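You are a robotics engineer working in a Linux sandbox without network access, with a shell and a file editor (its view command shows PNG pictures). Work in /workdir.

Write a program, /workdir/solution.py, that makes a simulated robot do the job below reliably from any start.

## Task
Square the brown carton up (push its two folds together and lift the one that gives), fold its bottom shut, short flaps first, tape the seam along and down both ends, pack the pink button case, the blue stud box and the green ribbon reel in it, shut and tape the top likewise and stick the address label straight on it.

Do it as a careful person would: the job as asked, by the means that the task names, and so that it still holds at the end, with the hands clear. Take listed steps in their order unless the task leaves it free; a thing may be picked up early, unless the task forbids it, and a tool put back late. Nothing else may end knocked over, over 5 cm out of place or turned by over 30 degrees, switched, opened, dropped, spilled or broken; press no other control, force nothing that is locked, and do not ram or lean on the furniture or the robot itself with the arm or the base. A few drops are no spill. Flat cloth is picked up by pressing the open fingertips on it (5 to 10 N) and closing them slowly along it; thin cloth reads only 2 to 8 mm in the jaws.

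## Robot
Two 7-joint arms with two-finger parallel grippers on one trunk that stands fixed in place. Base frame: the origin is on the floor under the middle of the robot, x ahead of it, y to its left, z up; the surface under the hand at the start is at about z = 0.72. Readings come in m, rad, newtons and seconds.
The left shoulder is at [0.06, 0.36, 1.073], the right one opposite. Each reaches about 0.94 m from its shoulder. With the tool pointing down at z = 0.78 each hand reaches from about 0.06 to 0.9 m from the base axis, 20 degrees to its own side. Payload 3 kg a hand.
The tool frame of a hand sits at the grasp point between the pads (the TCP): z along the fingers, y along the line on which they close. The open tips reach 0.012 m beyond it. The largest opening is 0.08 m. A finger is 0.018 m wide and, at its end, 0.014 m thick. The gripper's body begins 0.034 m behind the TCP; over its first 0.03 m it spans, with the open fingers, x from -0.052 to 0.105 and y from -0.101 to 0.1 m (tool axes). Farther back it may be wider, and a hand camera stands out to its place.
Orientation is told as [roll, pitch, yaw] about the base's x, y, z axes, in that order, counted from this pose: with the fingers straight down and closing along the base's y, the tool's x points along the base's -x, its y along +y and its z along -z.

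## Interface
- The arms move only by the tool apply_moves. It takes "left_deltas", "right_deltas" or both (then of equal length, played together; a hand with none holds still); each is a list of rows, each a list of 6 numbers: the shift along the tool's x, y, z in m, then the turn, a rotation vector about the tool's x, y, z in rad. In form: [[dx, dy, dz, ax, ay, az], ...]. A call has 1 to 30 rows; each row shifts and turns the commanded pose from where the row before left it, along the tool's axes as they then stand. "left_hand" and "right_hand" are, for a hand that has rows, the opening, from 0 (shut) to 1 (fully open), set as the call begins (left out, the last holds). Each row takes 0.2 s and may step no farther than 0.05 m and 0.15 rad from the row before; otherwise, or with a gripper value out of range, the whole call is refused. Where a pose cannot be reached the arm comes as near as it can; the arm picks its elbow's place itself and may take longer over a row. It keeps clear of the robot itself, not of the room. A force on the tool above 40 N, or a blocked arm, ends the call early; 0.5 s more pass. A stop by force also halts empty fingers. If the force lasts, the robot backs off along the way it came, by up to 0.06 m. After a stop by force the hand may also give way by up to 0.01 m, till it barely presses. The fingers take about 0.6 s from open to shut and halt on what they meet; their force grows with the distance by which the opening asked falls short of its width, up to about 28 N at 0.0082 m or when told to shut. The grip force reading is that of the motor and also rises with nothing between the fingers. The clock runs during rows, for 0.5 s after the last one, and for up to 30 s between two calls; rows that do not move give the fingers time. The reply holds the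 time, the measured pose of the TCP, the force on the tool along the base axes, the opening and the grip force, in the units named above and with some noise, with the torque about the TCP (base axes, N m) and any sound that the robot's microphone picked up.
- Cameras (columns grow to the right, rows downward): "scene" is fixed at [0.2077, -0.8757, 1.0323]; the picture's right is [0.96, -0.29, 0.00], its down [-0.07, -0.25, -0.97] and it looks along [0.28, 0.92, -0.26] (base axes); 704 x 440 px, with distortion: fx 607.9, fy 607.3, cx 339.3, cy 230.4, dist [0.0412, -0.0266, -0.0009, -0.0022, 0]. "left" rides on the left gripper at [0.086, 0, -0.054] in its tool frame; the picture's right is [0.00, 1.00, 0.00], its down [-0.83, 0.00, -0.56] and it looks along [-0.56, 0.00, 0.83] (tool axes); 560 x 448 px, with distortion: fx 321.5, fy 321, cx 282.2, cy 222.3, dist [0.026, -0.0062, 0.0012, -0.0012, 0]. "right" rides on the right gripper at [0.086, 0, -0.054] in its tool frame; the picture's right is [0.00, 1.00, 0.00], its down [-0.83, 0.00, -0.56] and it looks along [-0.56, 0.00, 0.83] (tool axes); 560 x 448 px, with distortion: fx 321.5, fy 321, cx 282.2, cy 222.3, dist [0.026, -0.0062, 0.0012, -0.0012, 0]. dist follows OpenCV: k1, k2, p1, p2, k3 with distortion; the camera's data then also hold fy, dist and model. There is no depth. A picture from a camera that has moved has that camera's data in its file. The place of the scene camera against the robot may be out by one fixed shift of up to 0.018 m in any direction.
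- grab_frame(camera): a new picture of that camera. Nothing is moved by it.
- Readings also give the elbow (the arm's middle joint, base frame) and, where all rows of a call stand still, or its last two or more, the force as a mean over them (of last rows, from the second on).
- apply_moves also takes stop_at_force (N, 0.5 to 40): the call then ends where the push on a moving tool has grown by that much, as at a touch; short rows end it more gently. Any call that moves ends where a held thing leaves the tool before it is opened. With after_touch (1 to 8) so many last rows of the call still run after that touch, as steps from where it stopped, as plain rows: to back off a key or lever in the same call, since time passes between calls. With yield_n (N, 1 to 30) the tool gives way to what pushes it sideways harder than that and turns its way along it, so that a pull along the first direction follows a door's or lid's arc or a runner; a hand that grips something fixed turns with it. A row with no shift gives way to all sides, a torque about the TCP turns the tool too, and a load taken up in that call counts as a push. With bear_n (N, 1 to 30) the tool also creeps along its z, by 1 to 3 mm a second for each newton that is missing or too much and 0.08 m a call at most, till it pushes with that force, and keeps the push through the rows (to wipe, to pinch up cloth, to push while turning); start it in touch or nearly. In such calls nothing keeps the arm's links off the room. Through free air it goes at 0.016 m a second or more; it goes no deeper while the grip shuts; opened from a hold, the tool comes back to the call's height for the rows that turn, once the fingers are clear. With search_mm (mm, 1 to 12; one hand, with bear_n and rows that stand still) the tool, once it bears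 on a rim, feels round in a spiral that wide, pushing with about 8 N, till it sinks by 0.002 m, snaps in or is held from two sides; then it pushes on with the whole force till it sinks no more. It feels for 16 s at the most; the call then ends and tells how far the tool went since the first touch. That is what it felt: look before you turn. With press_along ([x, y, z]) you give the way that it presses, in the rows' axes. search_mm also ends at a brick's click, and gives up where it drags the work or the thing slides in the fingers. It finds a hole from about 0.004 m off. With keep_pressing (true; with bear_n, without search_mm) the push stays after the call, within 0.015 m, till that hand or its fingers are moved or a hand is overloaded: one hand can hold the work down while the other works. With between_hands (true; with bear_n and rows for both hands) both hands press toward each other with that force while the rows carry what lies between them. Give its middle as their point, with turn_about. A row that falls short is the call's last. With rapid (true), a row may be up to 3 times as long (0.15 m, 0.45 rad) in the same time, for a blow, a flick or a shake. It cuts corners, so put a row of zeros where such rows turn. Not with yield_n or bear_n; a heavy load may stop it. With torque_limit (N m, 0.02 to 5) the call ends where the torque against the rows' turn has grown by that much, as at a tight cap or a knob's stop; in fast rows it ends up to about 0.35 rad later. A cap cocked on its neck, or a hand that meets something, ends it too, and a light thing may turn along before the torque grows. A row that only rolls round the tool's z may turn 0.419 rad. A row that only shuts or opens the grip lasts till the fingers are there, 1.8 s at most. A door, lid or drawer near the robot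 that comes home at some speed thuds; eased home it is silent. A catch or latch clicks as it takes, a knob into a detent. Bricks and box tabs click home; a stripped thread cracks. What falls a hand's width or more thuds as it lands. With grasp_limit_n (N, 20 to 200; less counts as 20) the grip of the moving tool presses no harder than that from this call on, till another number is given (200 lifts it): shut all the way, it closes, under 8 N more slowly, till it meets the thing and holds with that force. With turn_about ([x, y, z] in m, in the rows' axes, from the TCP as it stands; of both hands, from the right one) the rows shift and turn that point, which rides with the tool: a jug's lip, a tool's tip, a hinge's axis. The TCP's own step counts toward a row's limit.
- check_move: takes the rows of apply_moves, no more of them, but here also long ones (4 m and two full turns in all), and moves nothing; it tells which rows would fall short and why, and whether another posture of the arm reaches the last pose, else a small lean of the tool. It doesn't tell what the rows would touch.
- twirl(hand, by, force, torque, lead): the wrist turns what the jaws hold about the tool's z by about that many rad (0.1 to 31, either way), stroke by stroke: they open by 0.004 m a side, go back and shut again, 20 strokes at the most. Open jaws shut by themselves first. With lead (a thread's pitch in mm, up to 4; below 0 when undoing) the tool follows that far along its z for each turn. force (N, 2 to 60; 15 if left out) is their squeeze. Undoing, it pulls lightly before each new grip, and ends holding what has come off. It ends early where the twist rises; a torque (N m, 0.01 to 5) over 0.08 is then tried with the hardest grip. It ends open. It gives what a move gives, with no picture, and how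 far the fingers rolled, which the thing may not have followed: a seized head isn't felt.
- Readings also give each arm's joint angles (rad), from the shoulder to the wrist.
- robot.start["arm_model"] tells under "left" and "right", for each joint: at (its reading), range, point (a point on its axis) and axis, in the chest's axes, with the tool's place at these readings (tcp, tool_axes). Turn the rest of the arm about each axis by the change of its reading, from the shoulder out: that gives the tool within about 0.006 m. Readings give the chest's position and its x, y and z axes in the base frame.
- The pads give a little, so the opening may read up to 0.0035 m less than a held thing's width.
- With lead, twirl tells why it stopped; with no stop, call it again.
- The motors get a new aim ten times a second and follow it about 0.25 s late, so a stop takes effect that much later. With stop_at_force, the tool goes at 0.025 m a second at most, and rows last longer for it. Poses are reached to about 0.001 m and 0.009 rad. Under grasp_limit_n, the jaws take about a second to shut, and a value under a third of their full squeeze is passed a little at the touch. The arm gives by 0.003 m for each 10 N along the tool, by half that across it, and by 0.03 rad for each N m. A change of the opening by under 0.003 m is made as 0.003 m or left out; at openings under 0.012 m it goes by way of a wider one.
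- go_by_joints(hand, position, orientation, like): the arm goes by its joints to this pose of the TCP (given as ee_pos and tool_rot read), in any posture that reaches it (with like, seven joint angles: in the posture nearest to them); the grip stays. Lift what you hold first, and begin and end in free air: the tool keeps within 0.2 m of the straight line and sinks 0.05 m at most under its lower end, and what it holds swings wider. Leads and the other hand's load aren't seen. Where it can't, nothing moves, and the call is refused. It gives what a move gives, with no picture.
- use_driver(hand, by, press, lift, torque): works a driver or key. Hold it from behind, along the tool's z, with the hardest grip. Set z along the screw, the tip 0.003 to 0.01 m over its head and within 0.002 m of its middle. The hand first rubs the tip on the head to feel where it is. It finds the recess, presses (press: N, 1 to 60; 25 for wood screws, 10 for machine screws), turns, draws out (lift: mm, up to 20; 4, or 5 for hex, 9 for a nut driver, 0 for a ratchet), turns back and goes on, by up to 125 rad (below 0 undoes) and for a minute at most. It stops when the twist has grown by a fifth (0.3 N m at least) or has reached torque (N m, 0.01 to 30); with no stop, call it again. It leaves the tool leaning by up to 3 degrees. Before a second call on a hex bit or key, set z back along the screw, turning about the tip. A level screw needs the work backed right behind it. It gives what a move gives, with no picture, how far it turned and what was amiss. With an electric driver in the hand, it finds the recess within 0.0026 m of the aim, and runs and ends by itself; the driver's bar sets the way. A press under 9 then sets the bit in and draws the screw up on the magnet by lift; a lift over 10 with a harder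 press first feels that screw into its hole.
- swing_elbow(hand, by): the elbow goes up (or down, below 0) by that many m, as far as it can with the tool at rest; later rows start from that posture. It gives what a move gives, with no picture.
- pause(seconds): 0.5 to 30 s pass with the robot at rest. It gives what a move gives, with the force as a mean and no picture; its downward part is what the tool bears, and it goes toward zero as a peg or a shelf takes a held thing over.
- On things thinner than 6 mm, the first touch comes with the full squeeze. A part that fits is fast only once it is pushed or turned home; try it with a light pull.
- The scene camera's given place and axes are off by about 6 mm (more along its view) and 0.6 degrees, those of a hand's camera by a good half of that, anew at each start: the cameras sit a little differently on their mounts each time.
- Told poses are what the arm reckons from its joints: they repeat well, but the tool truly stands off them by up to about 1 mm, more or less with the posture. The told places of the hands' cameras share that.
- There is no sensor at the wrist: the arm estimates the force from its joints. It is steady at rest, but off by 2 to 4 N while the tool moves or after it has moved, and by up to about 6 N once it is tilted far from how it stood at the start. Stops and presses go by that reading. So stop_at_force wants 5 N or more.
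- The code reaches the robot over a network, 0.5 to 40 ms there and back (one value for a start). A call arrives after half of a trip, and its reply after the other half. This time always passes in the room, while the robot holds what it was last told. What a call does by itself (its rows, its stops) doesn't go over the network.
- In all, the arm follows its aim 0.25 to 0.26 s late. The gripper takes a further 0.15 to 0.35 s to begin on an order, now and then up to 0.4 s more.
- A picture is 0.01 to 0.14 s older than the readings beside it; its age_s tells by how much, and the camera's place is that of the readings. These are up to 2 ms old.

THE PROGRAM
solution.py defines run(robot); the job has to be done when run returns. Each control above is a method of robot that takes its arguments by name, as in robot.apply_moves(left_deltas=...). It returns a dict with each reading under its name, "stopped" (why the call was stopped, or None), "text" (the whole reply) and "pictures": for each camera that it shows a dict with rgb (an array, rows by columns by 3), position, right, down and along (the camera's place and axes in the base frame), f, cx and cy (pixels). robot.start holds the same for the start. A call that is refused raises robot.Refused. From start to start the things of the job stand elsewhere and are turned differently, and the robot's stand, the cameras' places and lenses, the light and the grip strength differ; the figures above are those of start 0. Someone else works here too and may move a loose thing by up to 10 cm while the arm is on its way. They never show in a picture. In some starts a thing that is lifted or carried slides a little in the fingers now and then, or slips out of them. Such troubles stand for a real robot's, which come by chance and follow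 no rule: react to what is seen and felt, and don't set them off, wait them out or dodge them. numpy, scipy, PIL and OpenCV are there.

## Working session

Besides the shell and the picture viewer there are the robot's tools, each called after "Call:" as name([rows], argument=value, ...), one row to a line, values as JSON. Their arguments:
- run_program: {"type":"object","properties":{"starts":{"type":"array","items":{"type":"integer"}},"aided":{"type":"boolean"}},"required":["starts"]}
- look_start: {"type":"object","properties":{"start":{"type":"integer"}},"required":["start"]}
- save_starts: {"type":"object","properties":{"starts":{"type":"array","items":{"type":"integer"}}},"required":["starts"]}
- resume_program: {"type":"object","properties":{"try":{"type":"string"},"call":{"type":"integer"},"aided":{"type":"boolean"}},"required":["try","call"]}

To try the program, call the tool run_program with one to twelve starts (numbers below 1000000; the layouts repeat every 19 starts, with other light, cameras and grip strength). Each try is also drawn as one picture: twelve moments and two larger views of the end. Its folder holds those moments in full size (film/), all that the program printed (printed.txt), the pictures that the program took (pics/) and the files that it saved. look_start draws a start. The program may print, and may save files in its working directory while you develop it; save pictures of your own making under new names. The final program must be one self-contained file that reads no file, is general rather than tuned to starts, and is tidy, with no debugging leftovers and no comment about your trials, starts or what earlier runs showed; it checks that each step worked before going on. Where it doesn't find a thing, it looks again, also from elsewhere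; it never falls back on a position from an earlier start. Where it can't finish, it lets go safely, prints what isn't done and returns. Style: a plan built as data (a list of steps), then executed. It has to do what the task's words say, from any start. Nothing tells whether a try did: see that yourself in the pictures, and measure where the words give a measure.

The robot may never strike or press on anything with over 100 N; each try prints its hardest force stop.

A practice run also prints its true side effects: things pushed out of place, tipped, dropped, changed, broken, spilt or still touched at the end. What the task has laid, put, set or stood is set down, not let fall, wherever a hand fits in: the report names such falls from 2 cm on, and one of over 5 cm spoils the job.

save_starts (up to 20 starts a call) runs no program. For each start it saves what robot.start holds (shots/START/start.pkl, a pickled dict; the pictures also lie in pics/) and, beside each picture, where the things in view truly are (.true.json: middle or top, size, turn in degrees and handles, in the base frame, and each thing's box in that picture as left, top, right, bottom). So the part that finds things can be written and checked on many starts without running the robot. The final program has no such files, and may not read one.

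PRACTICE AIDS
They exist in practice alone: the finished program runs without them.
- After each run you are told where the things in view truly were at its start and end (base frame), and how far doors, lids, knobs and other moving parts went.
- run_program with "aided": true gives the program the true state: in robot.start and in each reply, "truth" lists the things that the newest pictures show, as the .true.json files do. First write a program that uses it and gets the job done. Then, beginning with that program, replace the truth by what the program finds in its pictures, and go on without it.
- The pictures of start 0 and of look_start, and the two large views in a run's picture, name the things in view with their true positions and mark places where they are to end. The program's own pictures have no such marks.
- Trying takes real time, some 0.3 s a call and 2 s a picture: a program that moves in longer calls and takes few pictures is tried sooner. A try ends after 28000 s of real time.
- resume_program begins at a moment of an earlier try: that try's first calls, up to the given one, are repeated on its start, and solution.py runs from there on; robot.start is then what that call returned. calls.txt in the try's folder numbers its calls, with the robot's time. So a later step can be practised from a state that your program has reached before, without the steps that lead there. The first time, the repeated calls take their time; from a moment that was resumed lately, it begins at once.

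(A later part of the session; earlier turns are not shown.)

```bash
cd /workdir/src; cat a_math.py d_see.py g_layout.py
```

```text
import contextlib
import copy
import functools
import itertools
import math
from collections import namedtuple

import cv2
import numpy as np
from scipy.optimize import least_squares
from scipy.spatial.transform import Rotation

# ---------------------------------------------------------------- poses (4 x 4, metres and degrees)

X, Y, Z = np.eye(3)
HANDS = ("left", "right")
SIDE = {"left": 1, "right": -1}
OTHER = {"left": "right", "right": "left"}


def vec(*values):
    return np.array(values, float)


def sin(degrees):
    return math.sin(math.radians(degrees))


def cos(degrees):
    return math.cos(math.radians(degrees))


def pose(position, axes):
    result = np.eye(4)
    result[:3, :3], result[:3, 3] = axes, position
    return result


def shift(x=0.0, y=0.0, z=0.0):
    return pose((x, y, z), np.eye(3))


def turn(axis, degrees):
    return pose(0, Rotation.from_rotvec(axis * math.radians(degrees)).as_matrix())


def place(x, y, z, yaw):
    return shift(x, y, z) @ turn(Z, yaw)


def yaw_of(frame):
    return math.degrees(math.atan2(frame[1, 0], frame[0, 0]))


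def carry(frame, points):
    return np.asarray(points, float) @ frame[:3, :3].T + frame[:3, 3]


def difference(start, end):
    """Shift and rotation vector that lead from one pose to another, in the first one's axes."""
    step = np.linalg.inv(start) @ end
    return np.r_[step[:3, 3], Rotation.from_matrix(step[:3, :3]).as_rotvec()]


def apart(first, second, lever=0.1):
    """How far two poses differ, for points that lie a lever's length from their origins."""
    delta = difference(first, second)
    return np.linalg.norm(delta[:3]) + lever * np.linalg.norm(delta[3:])


def blend(start, end, part):
    delta = difference(start, end) * part
    return start @ pose(delta[:3], Rotation.from_rotvec(delta[3:]).as_matrix())


def subdivide(starts, paths, step, angle):
    """Cuts the paths of one or both hands into equally many small steps."""
    result = {hand: [] for hand in paths}
    last = dict(starts)
    for index in range(max(len(path) for path in paths.values())):
        goals = {hand: path[min(index, len(path) - 1)] for hand, path in paths.items()}
        deltas = {hand: difference(last[hand], goals[hand]) for hand in paths}
        count = max(max(np.linalg.norm(d[:3]) / step, np.linalg.norm(d[3:]) / angle) for d in deltas.values())
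        count = max(1, math.ceil(count - 1e-6))
        for hand, delta in deltas.items():
            for part in np.arange(1, count + 1) / count:
                result[hand].append(last[hand] @ pose(delta[:3] * part, Rotation.from_rotvec(delta[3:] * part).as_matrix()))
        last = goals
    return result


DOWN = turn(Y, 180)
TIP = 0.012
FINGER_HALF_WIDTH = 0.009
FINGER_THICKNESS = 0.015
FULL_GAP = 0.08


def fingertip(x=0.0, y=0.0):
    """Leads from a point of the fingertips' end plane to the TCP."""
    return shift(-x, -y, -TIP)


def pointing(frame, spin=0, x=0.0, y=0.0):
    """Tool pose that points down a frame's z and has a point of the fingertips at its origin."""
    return frame @ turn(Z, spin) @ DOWN @ fingertip(x, y)


def raised(frame, height):
    return shift(z=height) @ frame


# ---------------------------------------------------------------- pictures, and shapes fitted to their edges

TABLE = 0.72
CAMERA_MOUNT = shift(0.0865, 0, -0.0535) @ turn(Y, -34.1) @ turn(Z, 90)
MOUNT_SPREAD = vec(0.002, 0.002, 0.005, 0.0035, 0.0035, 0.0035)
POSE_SPREAD = vec(0.0004, 0.0004, 0.0004, 0.0006, 0.0006, 0.0006)
TONE_AXES = np.float32([(1 / 3, 1 / 3, 1 / 3), (2, 0, -2), (1.5, -3, 1.5)])
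ACROSS = np.arange(-0.016, 0.0161, 0.0004, dtype=np.float32)
Fit = namedtuple("Fit", "score support frame angles")


def viewpoint(target, distance, tilt, yaw):
    """Tool pose whose camera sees the target from that far, tilted from the vertical toward the yaw's direction."""
    camera = place(*target, yaw) @ turn(Y, -tilt) @ DOWN @ turn(Z, 90) @ shift(z=-distance)
    return camera @ np.linalg.inv(CAMERA_MOUNT)


def small_pose(values):
    return pose(values[:3], Rotation.from_rotvec(values[3:]).as_matrix())


def blurred(image, width):
    return cv2.GaussianBlur(image, (0, 0), width)


def sample(image, pixels):
    """An image's values at pixels given as complex numbers; zero outside it."""
    rows = np.atleast_2d(pixels)
    values = cv2.remap(image, np.float32(rows.real), np.float32(rows.imag), cv2.INTER_LINEAR)
    return values.reshape(pixels.shape + image.shape[2:])


def colour(hue, least, most=9):
    """A tint: it tells how surely each pixel has a colour. Hues go by the red and blue that it has more than green."""
    def tint(tones):
        red, green, blue = cv2.split(tones)
        along = (red - green) * cos(hue) + (blue - green) * sin(hue)
        aside = (blue - green) * cos(hue) - (red - green) * sin(hue)
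        strength = np.minimum(along - 2 * np.maximum(np.abs(aside) - 0.25 * along, 0) - least, most - along)
        return np.clip(0.5 + strength / least, 0, 1)

    return tint


WOOD, BARE_WOOD, TAPE, RED = colour(-64, 0.17), colour(-64, 0.17, 0.62), colour(-61, 0.52), colour(-5, 0.45)
PINK, BLUE, GREEN = colour(21, 0.16, 0.66), colour(125, 0.22), colour(202, 0.25)


def paper(tones):
    return np.float32((tones.mean(2) > np.median(tones) - 0.2) & (np.ptp(tones, axis=2) < 0.3))


def by_dark_grey(tones):
    """Where a pixel is not wood and has a dark grey patch near it."""
    level = tones.mean(2)
    dark = np.uint8((level < np.median(level) - 0.3) & (np.ptp(tones, axis=2) < 0.3))
    return cv2.dilate(cv2.erode(dark, np.ones((9, 9))), np.ones((121, 121))) * (1 - WOOD(tones))


class View:
    """A hand camera's picture without distortion; the balls cover what of the robot may be in it."""

    def __init__(self, picture, hand, balls):
        self.hand = hand
        self.lens = vec((picture["f"], 0, picture["cx"]), (0, picture.get("fy", picture["f"]), picture["cy"]), (0, 0, 1))
        self.frame = pose(picture["position"], vec(picture["right"], picture["down"], picture["along"]).T)
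        self.rgb = cv2.undistort(np.uint8(picture["rgb"]), self.lens, vec(*picture.get("dist", [0] * 5)))
        self.tones = np.log(blurred(np.float32(self.rgb), 0.8) + 8)
        self.clear = np.pad(np.ones(np.subtract(self.rgb.shape[:2], 16), np.float32), 8)
        for ball, pixel, depth in zip(balls, *self.project(balls[:, :3])):
            if depth > 1.5 * ball[3] and abs(pixel) < 2000:
                cv2.circle(self.clear, (int(pixel.real), int(pixel.imag)), int(picture["f"] * ball[3] / depth) + 4, 0, -1)
        self.fields = {}

    def project(self, points):
        """Pixels, as complex numbers, and depths."""
        seen = np.float32(points - self.frame[:3, 3]) @ np.float32(self.frame[:3, :3] @ self.lens.T)
        depths = np.maximum(seen[..., 2], 0.001)
        return (seen[..., 0] + 1j * seen[..., 1]) / depths, depths

    def normals(self, points, directions):
        """Pixels of points on edges, and the ways across those edges."""
        pixels = self.project(points)[0]
        across = (self.project(points + 0.002 * directions)[0] - pixels) * 1j
        return pixels, across / (np.abs(across) + 1e-6)

    def field(self, tint, blur):
        """The edges of a tint, or all edges: vectors of twice their angle, of length 1 at a clear edge."""
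        if (tint, blur) not in self.fields:
            if blur:
                self.fields[tint, blur] = blurred(self.field(tint, 0), blur) * max(1, blur / 2)
            else:
                image = blurred(tint(self.tones), 1)[..., None] if tint else self.tones @ TONE_AXES.T
                down, right = np.gradient(image, axis=(0, 1))
                energy = (right ** 2 + down ** 2).sum(2)
                level = cv2.dilate(energy, np.ones((5, 5))) + (0.003 if tint else 0.0001 + 3 * np.median(energy))
                field = np.dstack([(right ** 2 - down ** 2).sum(2), 2 * (right * down).sum(2)])
                self.fields[tint, 0] = field * (self.clear / level)[..., None]
        return self.fields[tint, blur]

    def response(self, tint, blur, pixels, normals):
        values, doubled = sample(self.field(tint, blur), pixels), normals ** 2
        return values[..., 0] * doubled.real + values[..., 1] * doubled.imag


def mount_errors(views):
    """How the hands' cameras truly sit: so that the rays to features that two views share meet."""
    sift, features, pairs = cv2.SIFT_create(1200, contrastThreshold=0.02), [], []
    for view in views:
        grey = cv2.createCLAHE(2, (4, 4)).apply(cv2.cvtColor(view.rgb, cv2.COLOR_RGB2GRAY))
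        spots, marks = sift.detectAndCompute(grey, np.uint8(view.clear))
        features.append((vec(*((*spot.pt, 1) for spot in spots)) - (0.25, 0.25, 0), marks))
    for i, j in itertools.combinations(range(len(views)), 2):
        matches = cv2.BFMatcher().knnMatch(features[i][1], features[j][1], 2)
        matches = np.array([(a.queryIdx, a.trainIdx) for a, b in matches if a.distance < 0.8 * b.distance], int).reshape(-1, 2)
        pairs.append([(k, features[k][0][column] @ np.linalg.inv(views[k].lens).T) for k, column in zip((i, j), matches.T)])
    spread = np.array([MOUNT_SPREAD] * 2 + [POSE_SPREAD] * len(views))

    def misses(values):
        """By how many pixels the rays miss each other; features that are not on the table don't count."""
        errors, result = values.reshape(-1, 6) * spread, []
        frames = [view.frame @ small_pose(errors[HANDS.index(view.hand)] + error) for view, error in zip(views, errors[2:])]
        for pair in pairs:
            first, second = (rays @ frames[k][:3, :3].T for k, rays in pair)
            base, normal = frames[pair[1][0]][:3, 3] - frames[pair[0][0]][:3, 3], np.cross(first, second)
            size = np.linalg.norm(normal, axis=1)
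            depths = vec(*((np.cross(base, rays) * normal).sum(1) for rays in (first, second))) / size ** 2
            miss = views[0].lens[0, 0] * (normal @ base) / size / np.hypot(*depths)
            result.append(np.where(np.abs(depths - 0.5).max(0) < 0.35, miss, 99))
        return np.concatenate(result)

    values = np.zeros(spread.size)
    for gate in (8, 3, 1.2, 0.8):
        used = np.abs(misses(values)) < gate
        values = least_squares(lambda each: np.r_[np.tanh(misses(each)[used] / gate) * 2, each], values, max_nfev=5).x
    return {hand: small_pose(error * MOUNT_SPREAD) for hand, error in zip(HANDS, values.reshape(-1, 6))}


def ray_hits(eye, points, boxes):
    """Whether the way from the eye to each point leads through one of the boxes."""
    hit = np.zeros(len(points), bool)
    for frame, half in boxes:
        start, slopes = (eye - frame[:3, 3]) @ frame[:3, :3], 1 / ((points - eye) @ frame[:3, :3] + 1e-12)
        middle, reach = -start * slopes, half * np.abs(slopes)
        hit |= np.maximum((middle - reach).max(1), 0) < np.minimum((middle + reach).min(1), 1)
    return hit


class Wireframe:
    """Points along the edges of a shape: a function that gives boxes for the angles of its hinges."""

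    def __init__(self, shape, angles, tint):
        self.shape, self.tint = shape, tint
        halves = np.array([box.half for box in shape(angles)])
        self.spacing = np.clip(halves.sum() / 100, 0.003, 0.011)
        rows = []
        for (owner, half), axis, signs in itertools.product(enumerate(halves), range(3), itertools.product((-1, 1), repeat=2)):
            along, first, second = np.roll(np.eye(3), -axis, 0) * vec(1, *signs)[:, None]
            count = int(2 * half[axis] / self.spacing)
            rows += [(owner, (first + second + along * (2 * k + 1 - count) / count) * half, along, first, second) for k in range(count)]
        self.owners, *self.local = map(np.array, zip(*rows))

    def placed(self, frame, angles):
        """The boxes, and the points with the directions of their edges and of the two faces that meet there."""
        boxes = [Box(frame @ box.frame, box.half) for box in self.shape(angles)]
        frames = np.array([box.frame for box in boxes])[self.owners]
        points, *directions = (np.einsum("nij,nj->ni", frames[:, :3, :3], local) for local in self.local)
        return boxes, points + frames[:, :3, 3], *directions

    def visible(self, frame, angles, views):
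        """Points and directions, and for each view which of the points lie on an outer edge that faces it."""
        boxes, points, along, first, second = self.placed(frame, angles)
        beside = np.pad([points + 0.001 * a - 0.0005 * b for a, b in ((first, second), (second, first))], ((0, 0), (0, 0), (0, 1)))
        outer = box_gap(beside.swapaxes(0, 1), boxes) > 0
        return points, along, [outer & ~ray_hits(view.frame[:3, 3], points + 0.0002 * (first + second), boxes) for view in views]

    def scores(self, views, frame, angles, blur, shifts=np.zeros((1, 3)), every=1):
        """The summed edge response for each shift of the shape, and the number of points in sight."""
        points, along, seen = self.visible(frame, angles, views)
        total = count = 0
        for view, chosen in zip(views, seen):
            chosen = np.flatnonzero(chosen)[::every]
            if len(chosen):
                pixels, normals = view.normals(points[chosen] + shifts[:, None], along[chosen])
                total = total + view.response(self.tint, blur, pixels, normals).sum(1)
                count = count + sample(view.clear, pixels).sum(1)
        return total + np.zeros(len(shifts)), count

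    def search(self, views, frame, angles, shifts, swing, step, keep):
        """The best few places, well apart, among a frame's shifts along its axes and its turns by up to the swing."""
        points, shifts = self.placed(np.eye(4), angles)[1], shifts @ frame[:3, :3].T
        middle = shift(*points.mean(0))
        count = math.ceil(math.radians(swing) * 1.3 * np.linalg.norm(points.std(0)[:2]) / step)
        frames = [frame @ middle @ turn(Z, yaw) @ np.linalg.inv(middle) for yaw in np.linspace(-swing, swing, 2 * count + 1)]
        blur = round(0.45 * step * views[0].lens[0, 0] / min(np.linalg.norm(view.frame[:3, 3] - frame[:3, 3]) for view in views))
        rated = [self.scores(views, each, angles, blur, shifts, math.ceil(1.2 * step / self.spacing)) for each in frames]
        table = np.array([total / np.sqrt(count + 20) for total, count in rated])
        for _ in range(keep):
            row, column = np.unravel_index(table.argmax(), table.shape)
            yield shift(*shifts[column]) @ frames[row]
            table[max(row - 1, 0):row + 2, np.linalg.norm(shifts - shifts[column], axis=1) < 1.5 * step] = -np.inf

    def refine(self, views, frame, angles, widths):
        """Draws the shape onto the edges near it, looking ever less far across them."""
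        for widest, narrowest in zip(widths, widths[1:]):
            points, along, seen = self.visible(frame, angles, views)
            nudges = np.eye(3 + len(angles)) * np.r_[0.001, 0.001, 0.5, np.ones(len(angles))]
            nudged = np.array([self.placed(frame @ place(*nudge[:2], 0, nudge[2]), angles + nudge[3:])[1] for nudge in nudges])
            slopes, profiles = [], []
            for view, chosen in zip(views, seen):
                if chosen.any():
                    pixels, normals = view.normals(points[chosen], along[chosen])
                    strides = normals * view.lens[0, 0] / view.project(points[chosen])[1]
                    slopes.append(((view.project(nudged[:, chosen])[0] - pixels) / (strides + 1e-9)).real.T)
                    profiles.append(view.response(self.tint, 0, pixels[:, None] + strides[:, None] * ACROSS, normals[:, None]))
            if not slopes:
                break
            slopes, profiles, change = np.vstack(slopes), np.maximum(np.vstack(profiles), 0) ** 2, np.zeros(len(nudges))
            for width in np.geomspace(widest, narrowest, 10):
                window = profiles * np.exp(-0.5 * ((ACROSS - np.float32(slopes @ change)[:, None]) / np.float32(width)) ** 2)
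                stiffness = slopes.T @ (slopes * window.sum(1)[:, None]) + 1e-6 * np.eye(len(change))
                change = np.linalg.solve(stiffness, slopes.T @ (window @ ACROSS))
            change = change @ nudges
            frame, angles = frame @ place(*change[:2], 0, change[2]), angles + change[3:]
        total, count = self.scores(views, frame, angles, 1)
        return Fit((total[0] - 0.1 * np.sum(count)) * self.spacing, total[0] / (np.sum(count) + 1), frame, angles)

    def swing(self, views, fit, index, values):
        """The fit with one hinge at another of the values, if that is clearly better."""
        trials = [fit.angles] + [np.where(np.arange(len(fit.angles)) == index, value, fit.angles) for value in values]
        rated = [self.scores(views, fit.frame, angles, 3) for angles in trials]
        gains = vec(*(total[0] - 0.08 * np.sum(count) for total, count in rated))
        return fit._replace(angles=trials[np.argmax(gains + 2 * (np.arange(len(gains)) == 0))])


# ---------------------------------------------------------------- choice of the places to work at

Places = namedtuple("Places", "flat work flip")
Trial = namedtuple("Trial", "carton motions gun", defaults=(False,))
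SPARE = 0.018
SPREAD = -55


def surface_points(boxes, spacing=0.02):
    """Points on the boxes' upright faces, as balls without size."""
    points = []
    for frame, half in boxes:
        grid = np.array(list(itertools.product(*(np.linspace(-1, 1, math.ceil(2 * size / spacing) + 1) for size in half))))
        points.append(carry(frame, grid[np.abs(grid[:, :2]).max(1) == 1] * half))
    return np.pad(np.vstack(points), ((0, 0), (0, 1)))


def sweep_boxes(boxes_at, start, end, count=5):
    return [box for part in np.linspace(0, 1, count) for box in boxes_at(blend(start, end, part))]


def taking_room(rig, name, frame):
    """The room for a hand to take one of the goods, and for the thing to rise past whatever overhangs it."""
    column = np.vstack([surface_points(goods_boxes(name, raised(frame, lift)), 0.01) for lift in (0.045, 0.075, 0.105, 0.135)])
    headroom = box_gap(column, rig.boxes((name,))) - 0.002
    return min(headroom, rig.choose(pick_motions(name, frame), enough=SNUG)[0]) if headroom > 0 else headroom


class Planner:
    """Tries motions out on a copy of the rig, in which the arms rest and the goods are left out."""

    def __init__(self, rig):
        self.rig = copy.copy(rig)
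        self.room = {name: boxes for name, boxes in rig.obstacles.items() if name not in GOODS and name != "carton"}
        self.table = self.room["table"][0]

    def furnished(self, things, gun=False):
        """The rig among the lasting obstacles and these things; with the gun in its hand or not."""
        rig = self.rig
        rig.obstacles = {name: boxes for name, boxes in self.room.items() if name != "gun" or not gun} | things
        rig.load = {"left": NOTHING, "right": load_balls("tape gun", GUN_GRIP) if gun else NOTHING}
        rig.reading = {hand + "_joint angles": REST for hand in HANDS}
        rig.reading.update(left_finger_gap=FULL_GAP, right_finger_gap=HANDLE_WIDTH if gun else FULL_GAP)
        return rig

    def margin(self, boxes, overhang=0.0):
        """How far the boxes stay from the table's edges and from the things that are not to be moved."""
        points = surface_points(boxes)
        inside = (self.table.half[:2] - np.abs(carry(np.linalg.inv(self.table.frame), points[:, :3])[:, :2])).min()
        return min(inside + overhang, box_gap(points, [box for name in self.room if name != "table" for box in self.room[name]]))

    def best_place(self, candidates, margin_at, trials_at):
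        """The first candidate with room to spare for all its trials, else the roomiest; and what sweeps over the table there."""
        best = (0.0, None, None)
        for frame in candidates:
            room, swept = min(margin_at(frame), SPARE), []
            for trial in trials_at(frame):
                if room <= best[0] + 0.001:
                    break
                clearance, _, motion = self.furnished({"carton": trial.carton}, trial.gun).choose(trial.motions, enough=SPARE)
                room = min(room, clearance)
                if motion:
                    swept += [surface_points(trial.carton)] + [balls.reshape(-1, 4) for balls in self.rig.hand_balls(motion)]
            if room > best[0] + 0.001:
                best = (room, frame, np.vstack(swept))
            if best[0] >= SPARE - 0.003:
                break
        if best[1] is None:
            raise Trouble("there is no room on the table to work in")
        return best[1:]

    @staticmethod
    def around(x, y, yaw, steps):
        """Places on the table near a preferred one, the nearest first."""
        offsets = sorted(itertools.product(range(-2, 3), repeat=3), key=lambda each: sum(abs(k) ** 1.5 for k in each))
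        return [place(x + a * steps[0], y + b * steps[1], TABLE, yaw + c * steps[2]) for a, b, c in offsets]

    def work_place(self, front, middle):
        """Where the flaps are folded and taped and the goods are packed: turned a little, for the sake of the gun hand."""
        def trials(frame):
            tube = turned(frame, np.eye(4))
            yield Trial(tube_boxes(tube), stand_motions(tube, frame))
            for rim, long in ((UPRIGHT, SPREAD), (BOTTOM_UP, 0)):
                shut, opened = Standing(frame, rim, 90, 90), Standing(frame, rim, 0, long)
                yield Trial(standing_boxes(shut), tape_start_motions(shut, GUN_GRIP), True)
                yield Trial(standing_boxes(opened), tuck_motions(opened))
                yield Trial(standing_boxes(opened._replace(short=90)), close_motions(opened))
                yield Trial(standing_boxes(shut), tape_end_motions(shut, GUN_GRIP), True)
            opened = Standing(frame, UPRIGHT, 0, 0)
            yield Trial(standing_boxes(opened), spread_motions(opened))

        x = max(front + 0.115, 0.4)
        return self.best_place(self.around(x, middle, -16 - 160 * (x - 0.4), (0.012, 0.025, 5)),
                               lambda frame: self.margin(standing_boxes(Standing(frame, UPRIGHT, 0, 0)), 0.01), trials)

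    def flip_place(self, work):
        def trials(frame):
            taped = Standing(turned(work, frame), BOTTOM_UP, 90, 90)
            yield Trial(standing_boxes(taped), lay_motions(taped.frame, frame))
            yield Trial(tube_boxes(frame, BOTTOM_UP / 2), raise_motions(frame, work))
            yield Trial(standing_boxes(taped._replace(frame=work)), push_motions(taped._replace(frame=work), taped.frame))

        return self.best_place(self.around(work[0, 3] + 0.04, work[1, 3], 0, (0.02, 0.02, 4)),
                               lambda frame: self.margin(tube_boxes(frame, 0.1)), trials)

    def flat_place(self, flat, work, front, middle):
        """Where the carton is squared: where it lies if there is room, else it is dragged."""
        def trials(frame):
            yield Trial(flat_boxes(frame), square_motions(frame))
            yield Trial(tube_boxes(frame @ SQUARED), stand_motions(frame @ SQUARED, work))
            if frame is not flat:
                yield Trial(sweep_boxes(flat_boxes, flat, frame), drag_motions(flat, frame))

        def margin(frame):
            return SPARE if frame is flat else self.margin(sweep_boxes(flat_boxes, blend(flat, frame, 0.3), frame), 0.06) + 0.008

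        return self.best_place([flat] + self.around(max(front + 0.115, 0.375), middle + 0.085, 3, (0.02, 0.022, 7)), margin, trials)

    def places(self, flat, gun, label):
        """The three places, and the balls of all that will sweep over the table at the goods' height."""
        front = self.table.frame[0, 3] - self.table.half[0]
        middle = max((gun[1, 3] + label[1, 3]) / 2 + 0.02, -0.2)
        work, swept_work = self.work_place(front, middle)
        flip, swept_flip = self.flip_place(work)
        squaring, swept_flat = self.flat_place(flat, work, front, middle)
        fetching = [balls.reshape(-1, 4) for motion in (*gun_motions(gun, 0), *peel_motions(label))
                    for balls in self.rig.hand_balls(motion)]
        swept = np.vstack([swept_work, swept_flip, swept_flat, surface_points(sweep_boxes(tube_boxes, squaring @ SQUARED, work)), *fetching])
        return Places(squaring, work, flip), swept[swept[:, 2] - swept[:, 3] < TABLE + 0.05]

    def access(self, name, frame, work, others):
        """The room for taking one of the goods from there once the open carton stands at the work place."""
        return taking_room(self.furnished(others | {"carton": standing_boxes(Standing(work, UPRIGHT, 0, SPREAD))}), name, frame)

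    def free_spots(self, name, frame, swept, crowd):
        """Places for one of the goods that are clear of the swept balls and the crowd of boxes, the nearest first."""
        grid = frame[:3, 3] + vec(*itertools.product(np.arange(-0.3, 0.3, 0.015), np.arange(-0.75, 0.75, 0.015), [0]))
        probes = np.pad(grid, ((0, 0), (0, 1)), constant_values=GOODS[name][1])[:, None]
        fixed = [box for key in self.room if key != "table" for box in self.room[key]]
        free = (box_gap(probes, fixed + crowd) > 0.012) & (box_gap(probes - (0, 0, 0.03, GOODS[name][1]), [self.table]) < -0.01)
        grid = grid[free][ball_gap(probes[free], swept) > 0.012]
        grid = grid[np.argsort(np.linalg.norm(grid - frame[:3, 3], axis=1))]
        while len(grid):
            spots = (place(*grid[0], yaw_of(frame) + angle) for angle in (0, 30, -30, 60, -60, 90)[:1 if name == REEL else None])
            spots = [spot for spot in spots if self.margin(boxes := goods_boxes(name, spot)) > 0.014
                     and box_gap(surface_points(boxes), crowd) > 0.02 and box_gap(swept, boxes) > 0.018]
            yield from spots
            grid = grid[np.linalg.norm(grid - grid[0], axis=1) > (0.025 if spots else 0)]
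```

```bash
cd /workdir/src; cat b_arm.py | head -120; cat y_log.py
```

```text
# ---------------------------------------------------------------- model of the arms

LINKS = [(0, 0, 0), (0, 0, -1), (0, 0.316, 1), (0.0825, 0, 1), (-0.0825, 0.384, -1), (0, 0, 1), (0.088, 0, 1)]
FLANGE_TO_TCP = 0.207
JOINT_LOW = vec(-2.862, -1.728, -2.862, 0.105, -2.862, -0.576, -3.648)
JOINT_HIGH = vec(2.862, 1.728, 2.862, 3.037, 2.862, 3.124, 2.077)
RIGHT_LINKS = [np.array(balls) for balls in (
    [(0, -.07, 0, .06), (0, -.02, 0, .06), (0, 0, -.12, .06), (0, 0, -.18, .062), (0, 0, -.26, .08)],
    [(0, 0, .02, .06), (0, 0, .07, .06), (0, -.07, .03, .055), (0, -.12, 0, .058), (0, -.17, 0, .058)],
    [(0, 0, -.06, .055), (0, 0, -.1, .058), (.04, .03, -.035, .055), (.0825, .06, 0, .066), (.0825, .02, 0, .055)],
    [(0, 0, .02, .055), (0, 0, .06, .066), (-.04, .035, .03, .055), (-.0825, .105, 0, .058), (-.0825, .06, 0, .055)],
    [(0, 0, -.22, .056), (0, .047, -.18, .05), (0, 0, -.17, .055), (0, .062, -.135, .05), (0, .072, -.09, .048),
     (0, .078, -.05, .049), (0, .045, 0, .05), (0, .08, 0, .052)],
    [(0, 0, 0, .05), (.045, .015, 0, .05), (.088, .05, 0, .056), (.088, -.01, 0, .05)],
    [(0, 0, .075, .046), (.035, .035, .082, .028), (.048, .048, .085, .022)])]
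LINK_BALLS = {"right": RIGHT_LINKS,
              "left": [balls * ((1, 1, -1, 1) if index % 2 else (1, -1, 1, 1)) for index, balls in enumerate(RIGHT_LINKS)]}
BASE_BALLS, UPPER_ARM_BALLS, ELBOW_BALLS, FOREARM_BALLS, WRIST_BALLS, ARM_BALLS = 5, 15, 20, 26, 32, 35
HAND_BALLS = np.array(
    [(0, y, -.054, .021) for y in np.linspace(-.083, .083, 7)] + [(0, y, -.08, .03) for y in np.linspace(-.072, .072, 5)]
    + [(-.037, y, z, .017) for y in (-.004, .004) for z in (-.06, -.075)]
    + [(x, y, z, .015) for x, z in ((.083, -.07), (.101, -.058)) for y in (-.01, .01)] + [(.055, 0, -.095, .016)])
NOTHING = np.zeros((0, 4))


def joint_signs(hand):
    mirror = -SIDE[hand]
    return vec(mirror, 1, mirror, -1, mirror, -1, mirror), vec(0, 0, 0, 0, 0, math.pi, mirror * math.pi / 4)


def shoulder(hand):
    return vec(0.06, 0.36 * SIDE[hand], 1.073)


def hand_mount(hand):
    return turn(Z, 180 + 45 * SIDE[hand])[:3, :3]


def link_step(index, angles):
    length, offset, twist = LINKS[index]
    tilt = np.array([[1, 0, 0], [0, 0, -twist], [0, twist, 0]]) if twist else np.eye(3)
    spin = np.zeros((len(angles), 3, 3))
    spin[:, 0, 0] = spin[:, 1, 1] = np.cos(angles)
    spin[:, 1, 0] = np.sin(angles)
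    spin[:, 0, 1], spin[:, 2, 2] = -spin[:, 1, 0], 1
    return X * length + tilt[:, 2] * offset, tilt @ spin


def link_frames(hand, joints):
    """Origins and axes of the seven links and the tool, for rows of joint angles."""
    signs, zero = joint_signs(hand)
    angles = np.atleast_2d(joints) * signs + zero
    origin, axes, frames = shoulder(hand)[None], np.eye(3)[None], []
    for index in range(7):
        offset, rotation = link_step(index, angles[:, index])
        origin, axes = origin + axes @ offset + np.zeros((len(angles), 1)), axes @ rotation
        frames.append((origin, axes))
    return frames + [(origin + axes[:, :, 2] * FLANGE_TO_TCP, axes @ hand_mount(hand))]


def tool_pose(hand, joints):
    origin, axes = link_frames(hand, joints)[-1]
    return pose(origin[0], axes[0])


def finger_balls(gap):
    return np.array([(0, side * (gap / 2 + y), z, radius) for side in (-1, 1)
                     for y, z, radius in ((.007, .003, .009), (.014, -.02, .013))])


def finger_cover(gap):
    """Balls that cover the fingers in their own camera's picture."""
    return np.array([(0, side * (gap / 2 + y), z, radius) for side in (-1, 1)
                     for y, z, radius in ((.007, .004, .011), (.009, -.005, .012), (.015, -.018, .014), (.02, -.03, .017))])


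def placed_balls(origins, axes, balls):
    result = np.empty((len(origins), len(balls), 4), np.float32)
    result[..., :3], result[..., 3] = origins[:, None] + balls[:, :3] @ axes.swapaxes(1, 2), balls[:, 3]
    return result


def arm_balls(hand, joints, extra=NOTHING):
    """Balls that enclose the arm, the hand and whatever extra rides with the tool."""
    groups = LINK_BALLS[hand] + [np.vstack([HAND_BALLS, extra])]
    return np.concatenate([placed_balls(*frame, balls) for frame, balls in zip(link_frames(hand, joints), groups)], 1)


def ball_gap(first, second):
    a, b = first[..., :3], second[..., :3]
    squares = (a * a).sum(-1)[..., None] + (b * b).sum(-1)[..., None, :] - 2 * a @ b.swapaxes(-1, -2)
    return ((np.sqrt(np.abs(squares)) - second[..., None, :, 3]).min(-1) - first[..., 3]).min(-1)


def own_gap(balls):
    """How far the wrist, the hand and its load stay from their own arm."""
    gap = ball_gap(balls[..., ARM_BALLS:, :], balls[..., :UPPER_ARM_BALLS, :])
    gap = np.minimum(gap, ball_gap(balls[..., FOREARM_BALLS:ARM_BALLS, :], balls[..., :BASE_BALLS, :]))
    load = balls[..., ARM_BALLS + len(HAND_BALLS):, :]
    return np.minimum(gap, ball_gap(load, balls[..., :FOREARM_BALLS + 2, :])) if load.shape[-2] else gap


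def fold_gap(balls):
    """How far the forearm stays from the shoulder; where it comes too near, the arm swings its elbow away by itself."""
    return ball_gap(balls[..., ELBOW_BALLS:FOREARM_BALLS, :], balls[..., :BASE_BALLS + 3, :]) + 0.012


def joint_margin(joints):
    return np.minimum(joints - JOINT_LOW, JOINT_HIGH - joints).min(-1)


def postures(hand, target, margin=0.2, count=120):
    """All joint angles that reach a pose, sampled along the last joint."""
    signs, zero = joint_signs(hand)
    last = np.linspace(JOINT_LOW[6] + margin, JOINT_HIGH[6] - margin, count) * signs[6] + zero[6]
    offset, rotation = link_step(6, last)
    axes6 = target[:3, :3] @ hand_mount(hand).T @ rotation.transpose(0, 2, 1)
    back = shoulder(hand) - (target[:3, 3] - FLANGE_TO_TCP * target[:3, 2] - axes6 @ offset)


# ======================= development harness
import sys, pickle, glob, re, time, builtins, traceback, io
np.set_printoptions(precision=4, suppress=True, linewidth=160)
_LOG = open("log.txt", "w")
def print(*a):
    _LOG.write(" ".join(str(x) for x in a) + "\n"); _LOG.flush()
    if str(a[0]).startswith(("Could", "Not done", "The carton", "Traceback")): builtins.print(*a)
def fm(v, k=3): return ' '.join('%.*f' % (k, x) for x in np.ravel(v))
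class Dev:
    n = 0; loud = False; reps = {}; looks = []; truths = {}; last = {}; L = None; spent = {}
_call, _move, _prepare, _travel, _picture = Rig.call, Rig.move, Rig.prepare, Rig.travel, Rig.picture
def call(self, control, **a):
    t0 = time.time()
    try: rep = _call(self, control, **a); Dev.spent[control] = Dev.spent.get(control, 0) + time.time() - t0
    except Trouble as e: print('   REFUSED', Dev.n, str(e)[18:70], a.get('hand'), a.get('like') and fm(a['like'], 2)); raise
    Dev.n += 1
    Dev.reps[Dev.n] = {k: v for k, v in self.reading.items() if k not in ('pictures', 'arm_model', 'text', 'truth')} | dict(control=control, aim=dict(self.aim))
    if control == 'grab_frame':
        T = {t['name']: t for t in rep.get('truth', []) or []}; Dev.truths[Dev.n] = T
        for p in rep['pictures'].values(): p['truth'] = T; p['n'] = Dev.n
        for n, t in T.items():
            if 'centre' in t and 'now' not in t:
                o = Dev.last.get(n)
                if o and np.abs(vec(*t['centre']) - o['centre']).max() > 0.004 and ('carton' not in n) and n != 'rubber pad' and not any(len(l) for l in self.load.values()): print('   (%d %s %s %s -> %s %s t%s)' % (Dev.n, n, fm(o['centre']), o['yaw'], fm(t['centre']), t['yaw'], t['tilt']))
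                Dev.last[n] = t
    extra = [l for l in rep['text'].split('\n') if l and 'so far' not in l and not re.match(r'(t|left_|right_|chest|left joints|right joints|truth)[^:]*: [-\[\d]', l) and not l.startswith(('stopped', 'taken', 'heard'))]
    if rep.get('stopped') and 'stop_at_force' not in a: print('   STOP', Dev.n, rep['stopped'][:200])
    if control != 'grab_frame' and extra: print('   TEXT', Dev.n, [l[:150] for l in extra])
    heard = [s for s in str(rep.get('heard', '')).replace(' ', '').split(',') if s and s != 'rip']
    if heard: print('   heard', Dev.n, heard)
    return rep
def move(self, paths, *a, **k):
    n = max(map(len, paths.values()))
    if Dev.loud and PEEK and n > 1 and k.get('step', a[1] if len(a) > 1 else 1) < 0.015:
        for i in range(n): move(self, {h: p[min(i, len(p) - 1):][:1] for h, p in paths.items()}, *a, **k)
        return
    r = _move(self, paths, *a, **k)
    for h in paths:
        e = (self.measured(h) - self.aim[h])[:3, 3] * 1000
        if Dev.loud or np.linalg.norm(e) > 9 or np.linalg.norm(self.force(h)) > 25:
            print(f"   [{Dev.n}] {h[0]} p={fm(self.measured(h)[:3,3])} e={fm(e,1)} F={fm(self.force(h),1)} g={self.gap(h)}" + (f" q={fm(self.joints(h),2)}" if joint_margin(self.joints(h)) < 0.1 else ''))
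    if Dev.loud and PEEK and k.get('step', a[1] if len(a) > 1 else 1) < 0.015:
        T = self.picture(PEEK)['truth']; w = [t['now'] if 'back' not in n else 180 - t['now'] for n, t in T.items() if n.endswith('wall')]; c = T.get('brown carton')
        print('      wall', w[:1], c and (fm(c['centre']), c['yaw'], c['tilt']), [fm(t['centre']) for n, t in T.items() if n.endswith('back wall')])
    return r
_choose = Rig.choose
def choose(self, *a, **k):
    r = _choose(self, *a, **k); Dev.room = r[0]; return r
def prepare(self, *a, **k):
    try: return _prepare(self, *a, **k)
    finally:
        if Dev.room < 0.012 or Dev.loud: print('   room', Dev.n, '%.0f' % (1000 * Dev.room))
def travel(self, hand, route):
    _travel(self, hand, route); d = np.abs(self.joints(hand) - route[-1]).max()
    if d > 0.2: print('   travel', Dev.n, hand, len(route), 'off %.2f' % d)
Rig.call, Rig.move, Rig.prepare, Rig.travel, Rig.choose = call, move, prepare, travel, choose
_view, _recognise, _discover, _tape_shares, _place_inside, _is_gone = Eyes.view, recognise, discover, tape_shares, place_inside, is_gone
def view(self, hand):
    v = _view(self, hand); v.n = Dev.n; return v
def truth_of(name, views, guess):
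    T = {}
    for v in views: T.update(Dev.truths.get(v.n, {}))
    try: return t_state(name, T, guess), T
    except Exception: return None, T
def offs(a, b, name=''):
    d = np.linalg.inv(frame_of(a)) @ frame_of(b); return fm(d[:2, 3] * 1000, 0) + ('' if name == REEL else ' %.1f' % yaw_of(d))
_find_fit = find_fit
def find_fit(*a, **k): Dev.fit = _find_fit(*a, **k); return Dev.fit
def recognise(name, views, guess, **k):
    r = _recognise(name, views, guess, **k); f = Dev.fit; s, T = truth_of(name, views, guess); kind = 'confirm' if sys._getframe(1).f_code.co_name == 'approach' else 'find'
    Dev.looks.append((kind, name, [v.n for v in views], guess, s, f))
    if name == 'held gun' and 'red tape gun' in T: t = T['red tape gun']; print('   gun truth', t['centre'], t['yaw'], t['tilt'], 'fit', fm(carry(f.frame, (-0.1415, 0, -0.0505))))
    bad = s is not None and r[1] is not None and apart(frame_of(s), f.frame, 0 if name == REEL else 0.1) > 0.005
    if kind == 'find' and (r[1] is not None or len(Dev.rivals) < 2) or kind == 'confirm' and not same_place(name, guess, r[1]) or bad:
        print('   %s %d %s s%.2f/%.2f off %s' % (kind, Dev.n, name.split()[0], f.support, f.score, offs(guess, f.frame, name)), fm(f.angles, 0), 'NONE' if r[1] is None else '', ('ERR ' + offs(s, f.frame, name)) if bad else '')
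    return r
_tack, _touch, _rollt = Job.tack, Job.touch_lid, Job.roll_tape
def tack(self, *a):
    n = Dev.n; _tack(self, *a)
    if Dev.n - n != 2 or self.rig.sounds != ['rip']: print('   DAB', Dev.n, fm(a[2]), (Dev.n - n) // 2, self.rig.sounds, self.rig.reading['right_gripper_force'], self.rig.gap('right'))
def touch_lid(self, carton, grip):
    n = Dev.n; g = _touch(self, carton, grip); print('   felt', Dev.n - n, '%.1f' % (1000 * (g @ np.linalg.inv(grip))[0, 3])); return g
def roll_tape(self, *a):
    try: _rollt(self, *a)
    finally:
        if self.rig.sounds != ['rip'] * 12: print('   ROLL', Dev.n, self.rig.sounds)
Job.tack, Job.touch_lid, Job.roll_tape = tack, touch_lid, roll_tape
_identify = Job.identify
def identify(self, guesses): Dev.rivals = guesses; return _identify(self, guesses)
def discover(name, views, table):
    f = _discover(name, views, table); s = None if name == 'leaflet' else truth_of(name, views, f)[0]
    if f is None or Dev.step or s is not None and apart(s, f, 0 if name == REEL else 0.1) > 0.004: print('   discover', name, None if f is None else fm(f[:2, 3]), '' if s is None or f is None else 'err ' + offs(s, f))
    return f
def tape_shares(*a): r = _tape_shares(*a); print('   tape', Dev.n, fm(r, 2)); return r
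def place_inside(*a): r = _place_inside(*a); print('   inside', Dev.n, r and fm(r)); return r
def is_gone(name, *a):
    r = _is_gone(name, *a)
    if r: print('   GONE', Dev.n, name)
    return r
Eyes.view, Job.identify = view, identify
class _P(pickle.Pickler):
    def persistent_id(self, o):
        if isinstance(o, tuple) and hasattr(o, '_fields'): return (type(o).__name__, tuple(o))
        if isinstance(o, Rig): return ('rig', ())
class _U(pickle.Unpickler):
    def persistent_load(self, i): return Dev.rig if i[0] == 'rig' else globals()[i[0]](*i[1])
def dumps(o): f = io.BytesIO(); _P(f).dump(o); return f.getvalue()
def loads(b): return _U(io.BytesIO(b)).load()
def snapshot(job, index):
    return dumps(dict(index=index, job={k: v for k, v in vars(job).items() if k not in ('rig', 'eyes', 'views')}, eyes={k: v for k, v in vars(job.eyes).items() if k != 'rig'},
                      rig={k: getattr(job.rig, k) for k in ('aim', 'load', 'obstacles')}))
def run(robot):
    job = Job(robot); Dev.rig = job.rig; states = {}; first = 0; t0 = time.time()
    if RESUME:
        here = robot.start['t']
        for f in sorted(glob.glob('/workdir/runs/%s*/states.pkl' % RESUME)):
            old = pickle.load(open(f, 'rb'))
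            for n, (t, b) in old.items():
                if abs(t - here) < 8 and np.abs(loads(b)['rig']['aim']['left'][:3, 3] - robot.start['left_ee_pos']).max() < 0.02:
                    s = loads(b); first = s['index']; Dev.n = n; vars(job).update(s['job']); vars(job.eyes).update(s['eyes']); vars(job.rig).update(s['rig']); states = {k: v for k, v in old.items() if k < n}
        print('resumed', Dev.n, first)
    def logged(index, step):
        def action(job, *a):
            print('== %d @%d t=%.0f (%.0fs) %s' % (index, Dev.n, job.rig.reading['t'], time.time() - t0, step.title))
            if Dev.step != index: states[Dev.n] = (job.rig.reading['t'], snapshot(job, index)); pickle.dump(states, open('states.pkl', 'wb'))
            Dev.step = index; Dev.loud = index in LOUD
            if index >= STOP: raise SystemExit
            r = step.action(job, *a)
            if index == 0: print('   places', ' | '.join('%s %.0f' % (fm(f[:2, 3]), yaw_of(f)) for f in job.places), 'clutter', [fm(b.frame[:2, 3], 2) + ' ' + fm(b.half[:2], 2) for b in job.rig.obstacles['clutter']])
            if SCENE: job.rig.picture('scene')
            return r
        return step._replace(action=action)
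    Dev.step = None
    try:
        if 'experiment' in globals(): experiment(job)
        else: execute(job, [logged(i, s) for i, s in enumerate(PLAN)][first:])
    except SystemExit: pass
    except Exception: print(traceback.format_exc())
    finally:
        print('== end @%d t=%.0f (%.0fs) cpu %.0f' % (Dev.n, job.rig.reading['t'], time.time() - t0, time.process_time()), {k: round(v) for k, v in Dev.spent.items()})
        open('data.pkl', 'wb').write(dumps(dict(reps=Dev.reps, looks=Dev.looks, truths=Dev.truths)))
```

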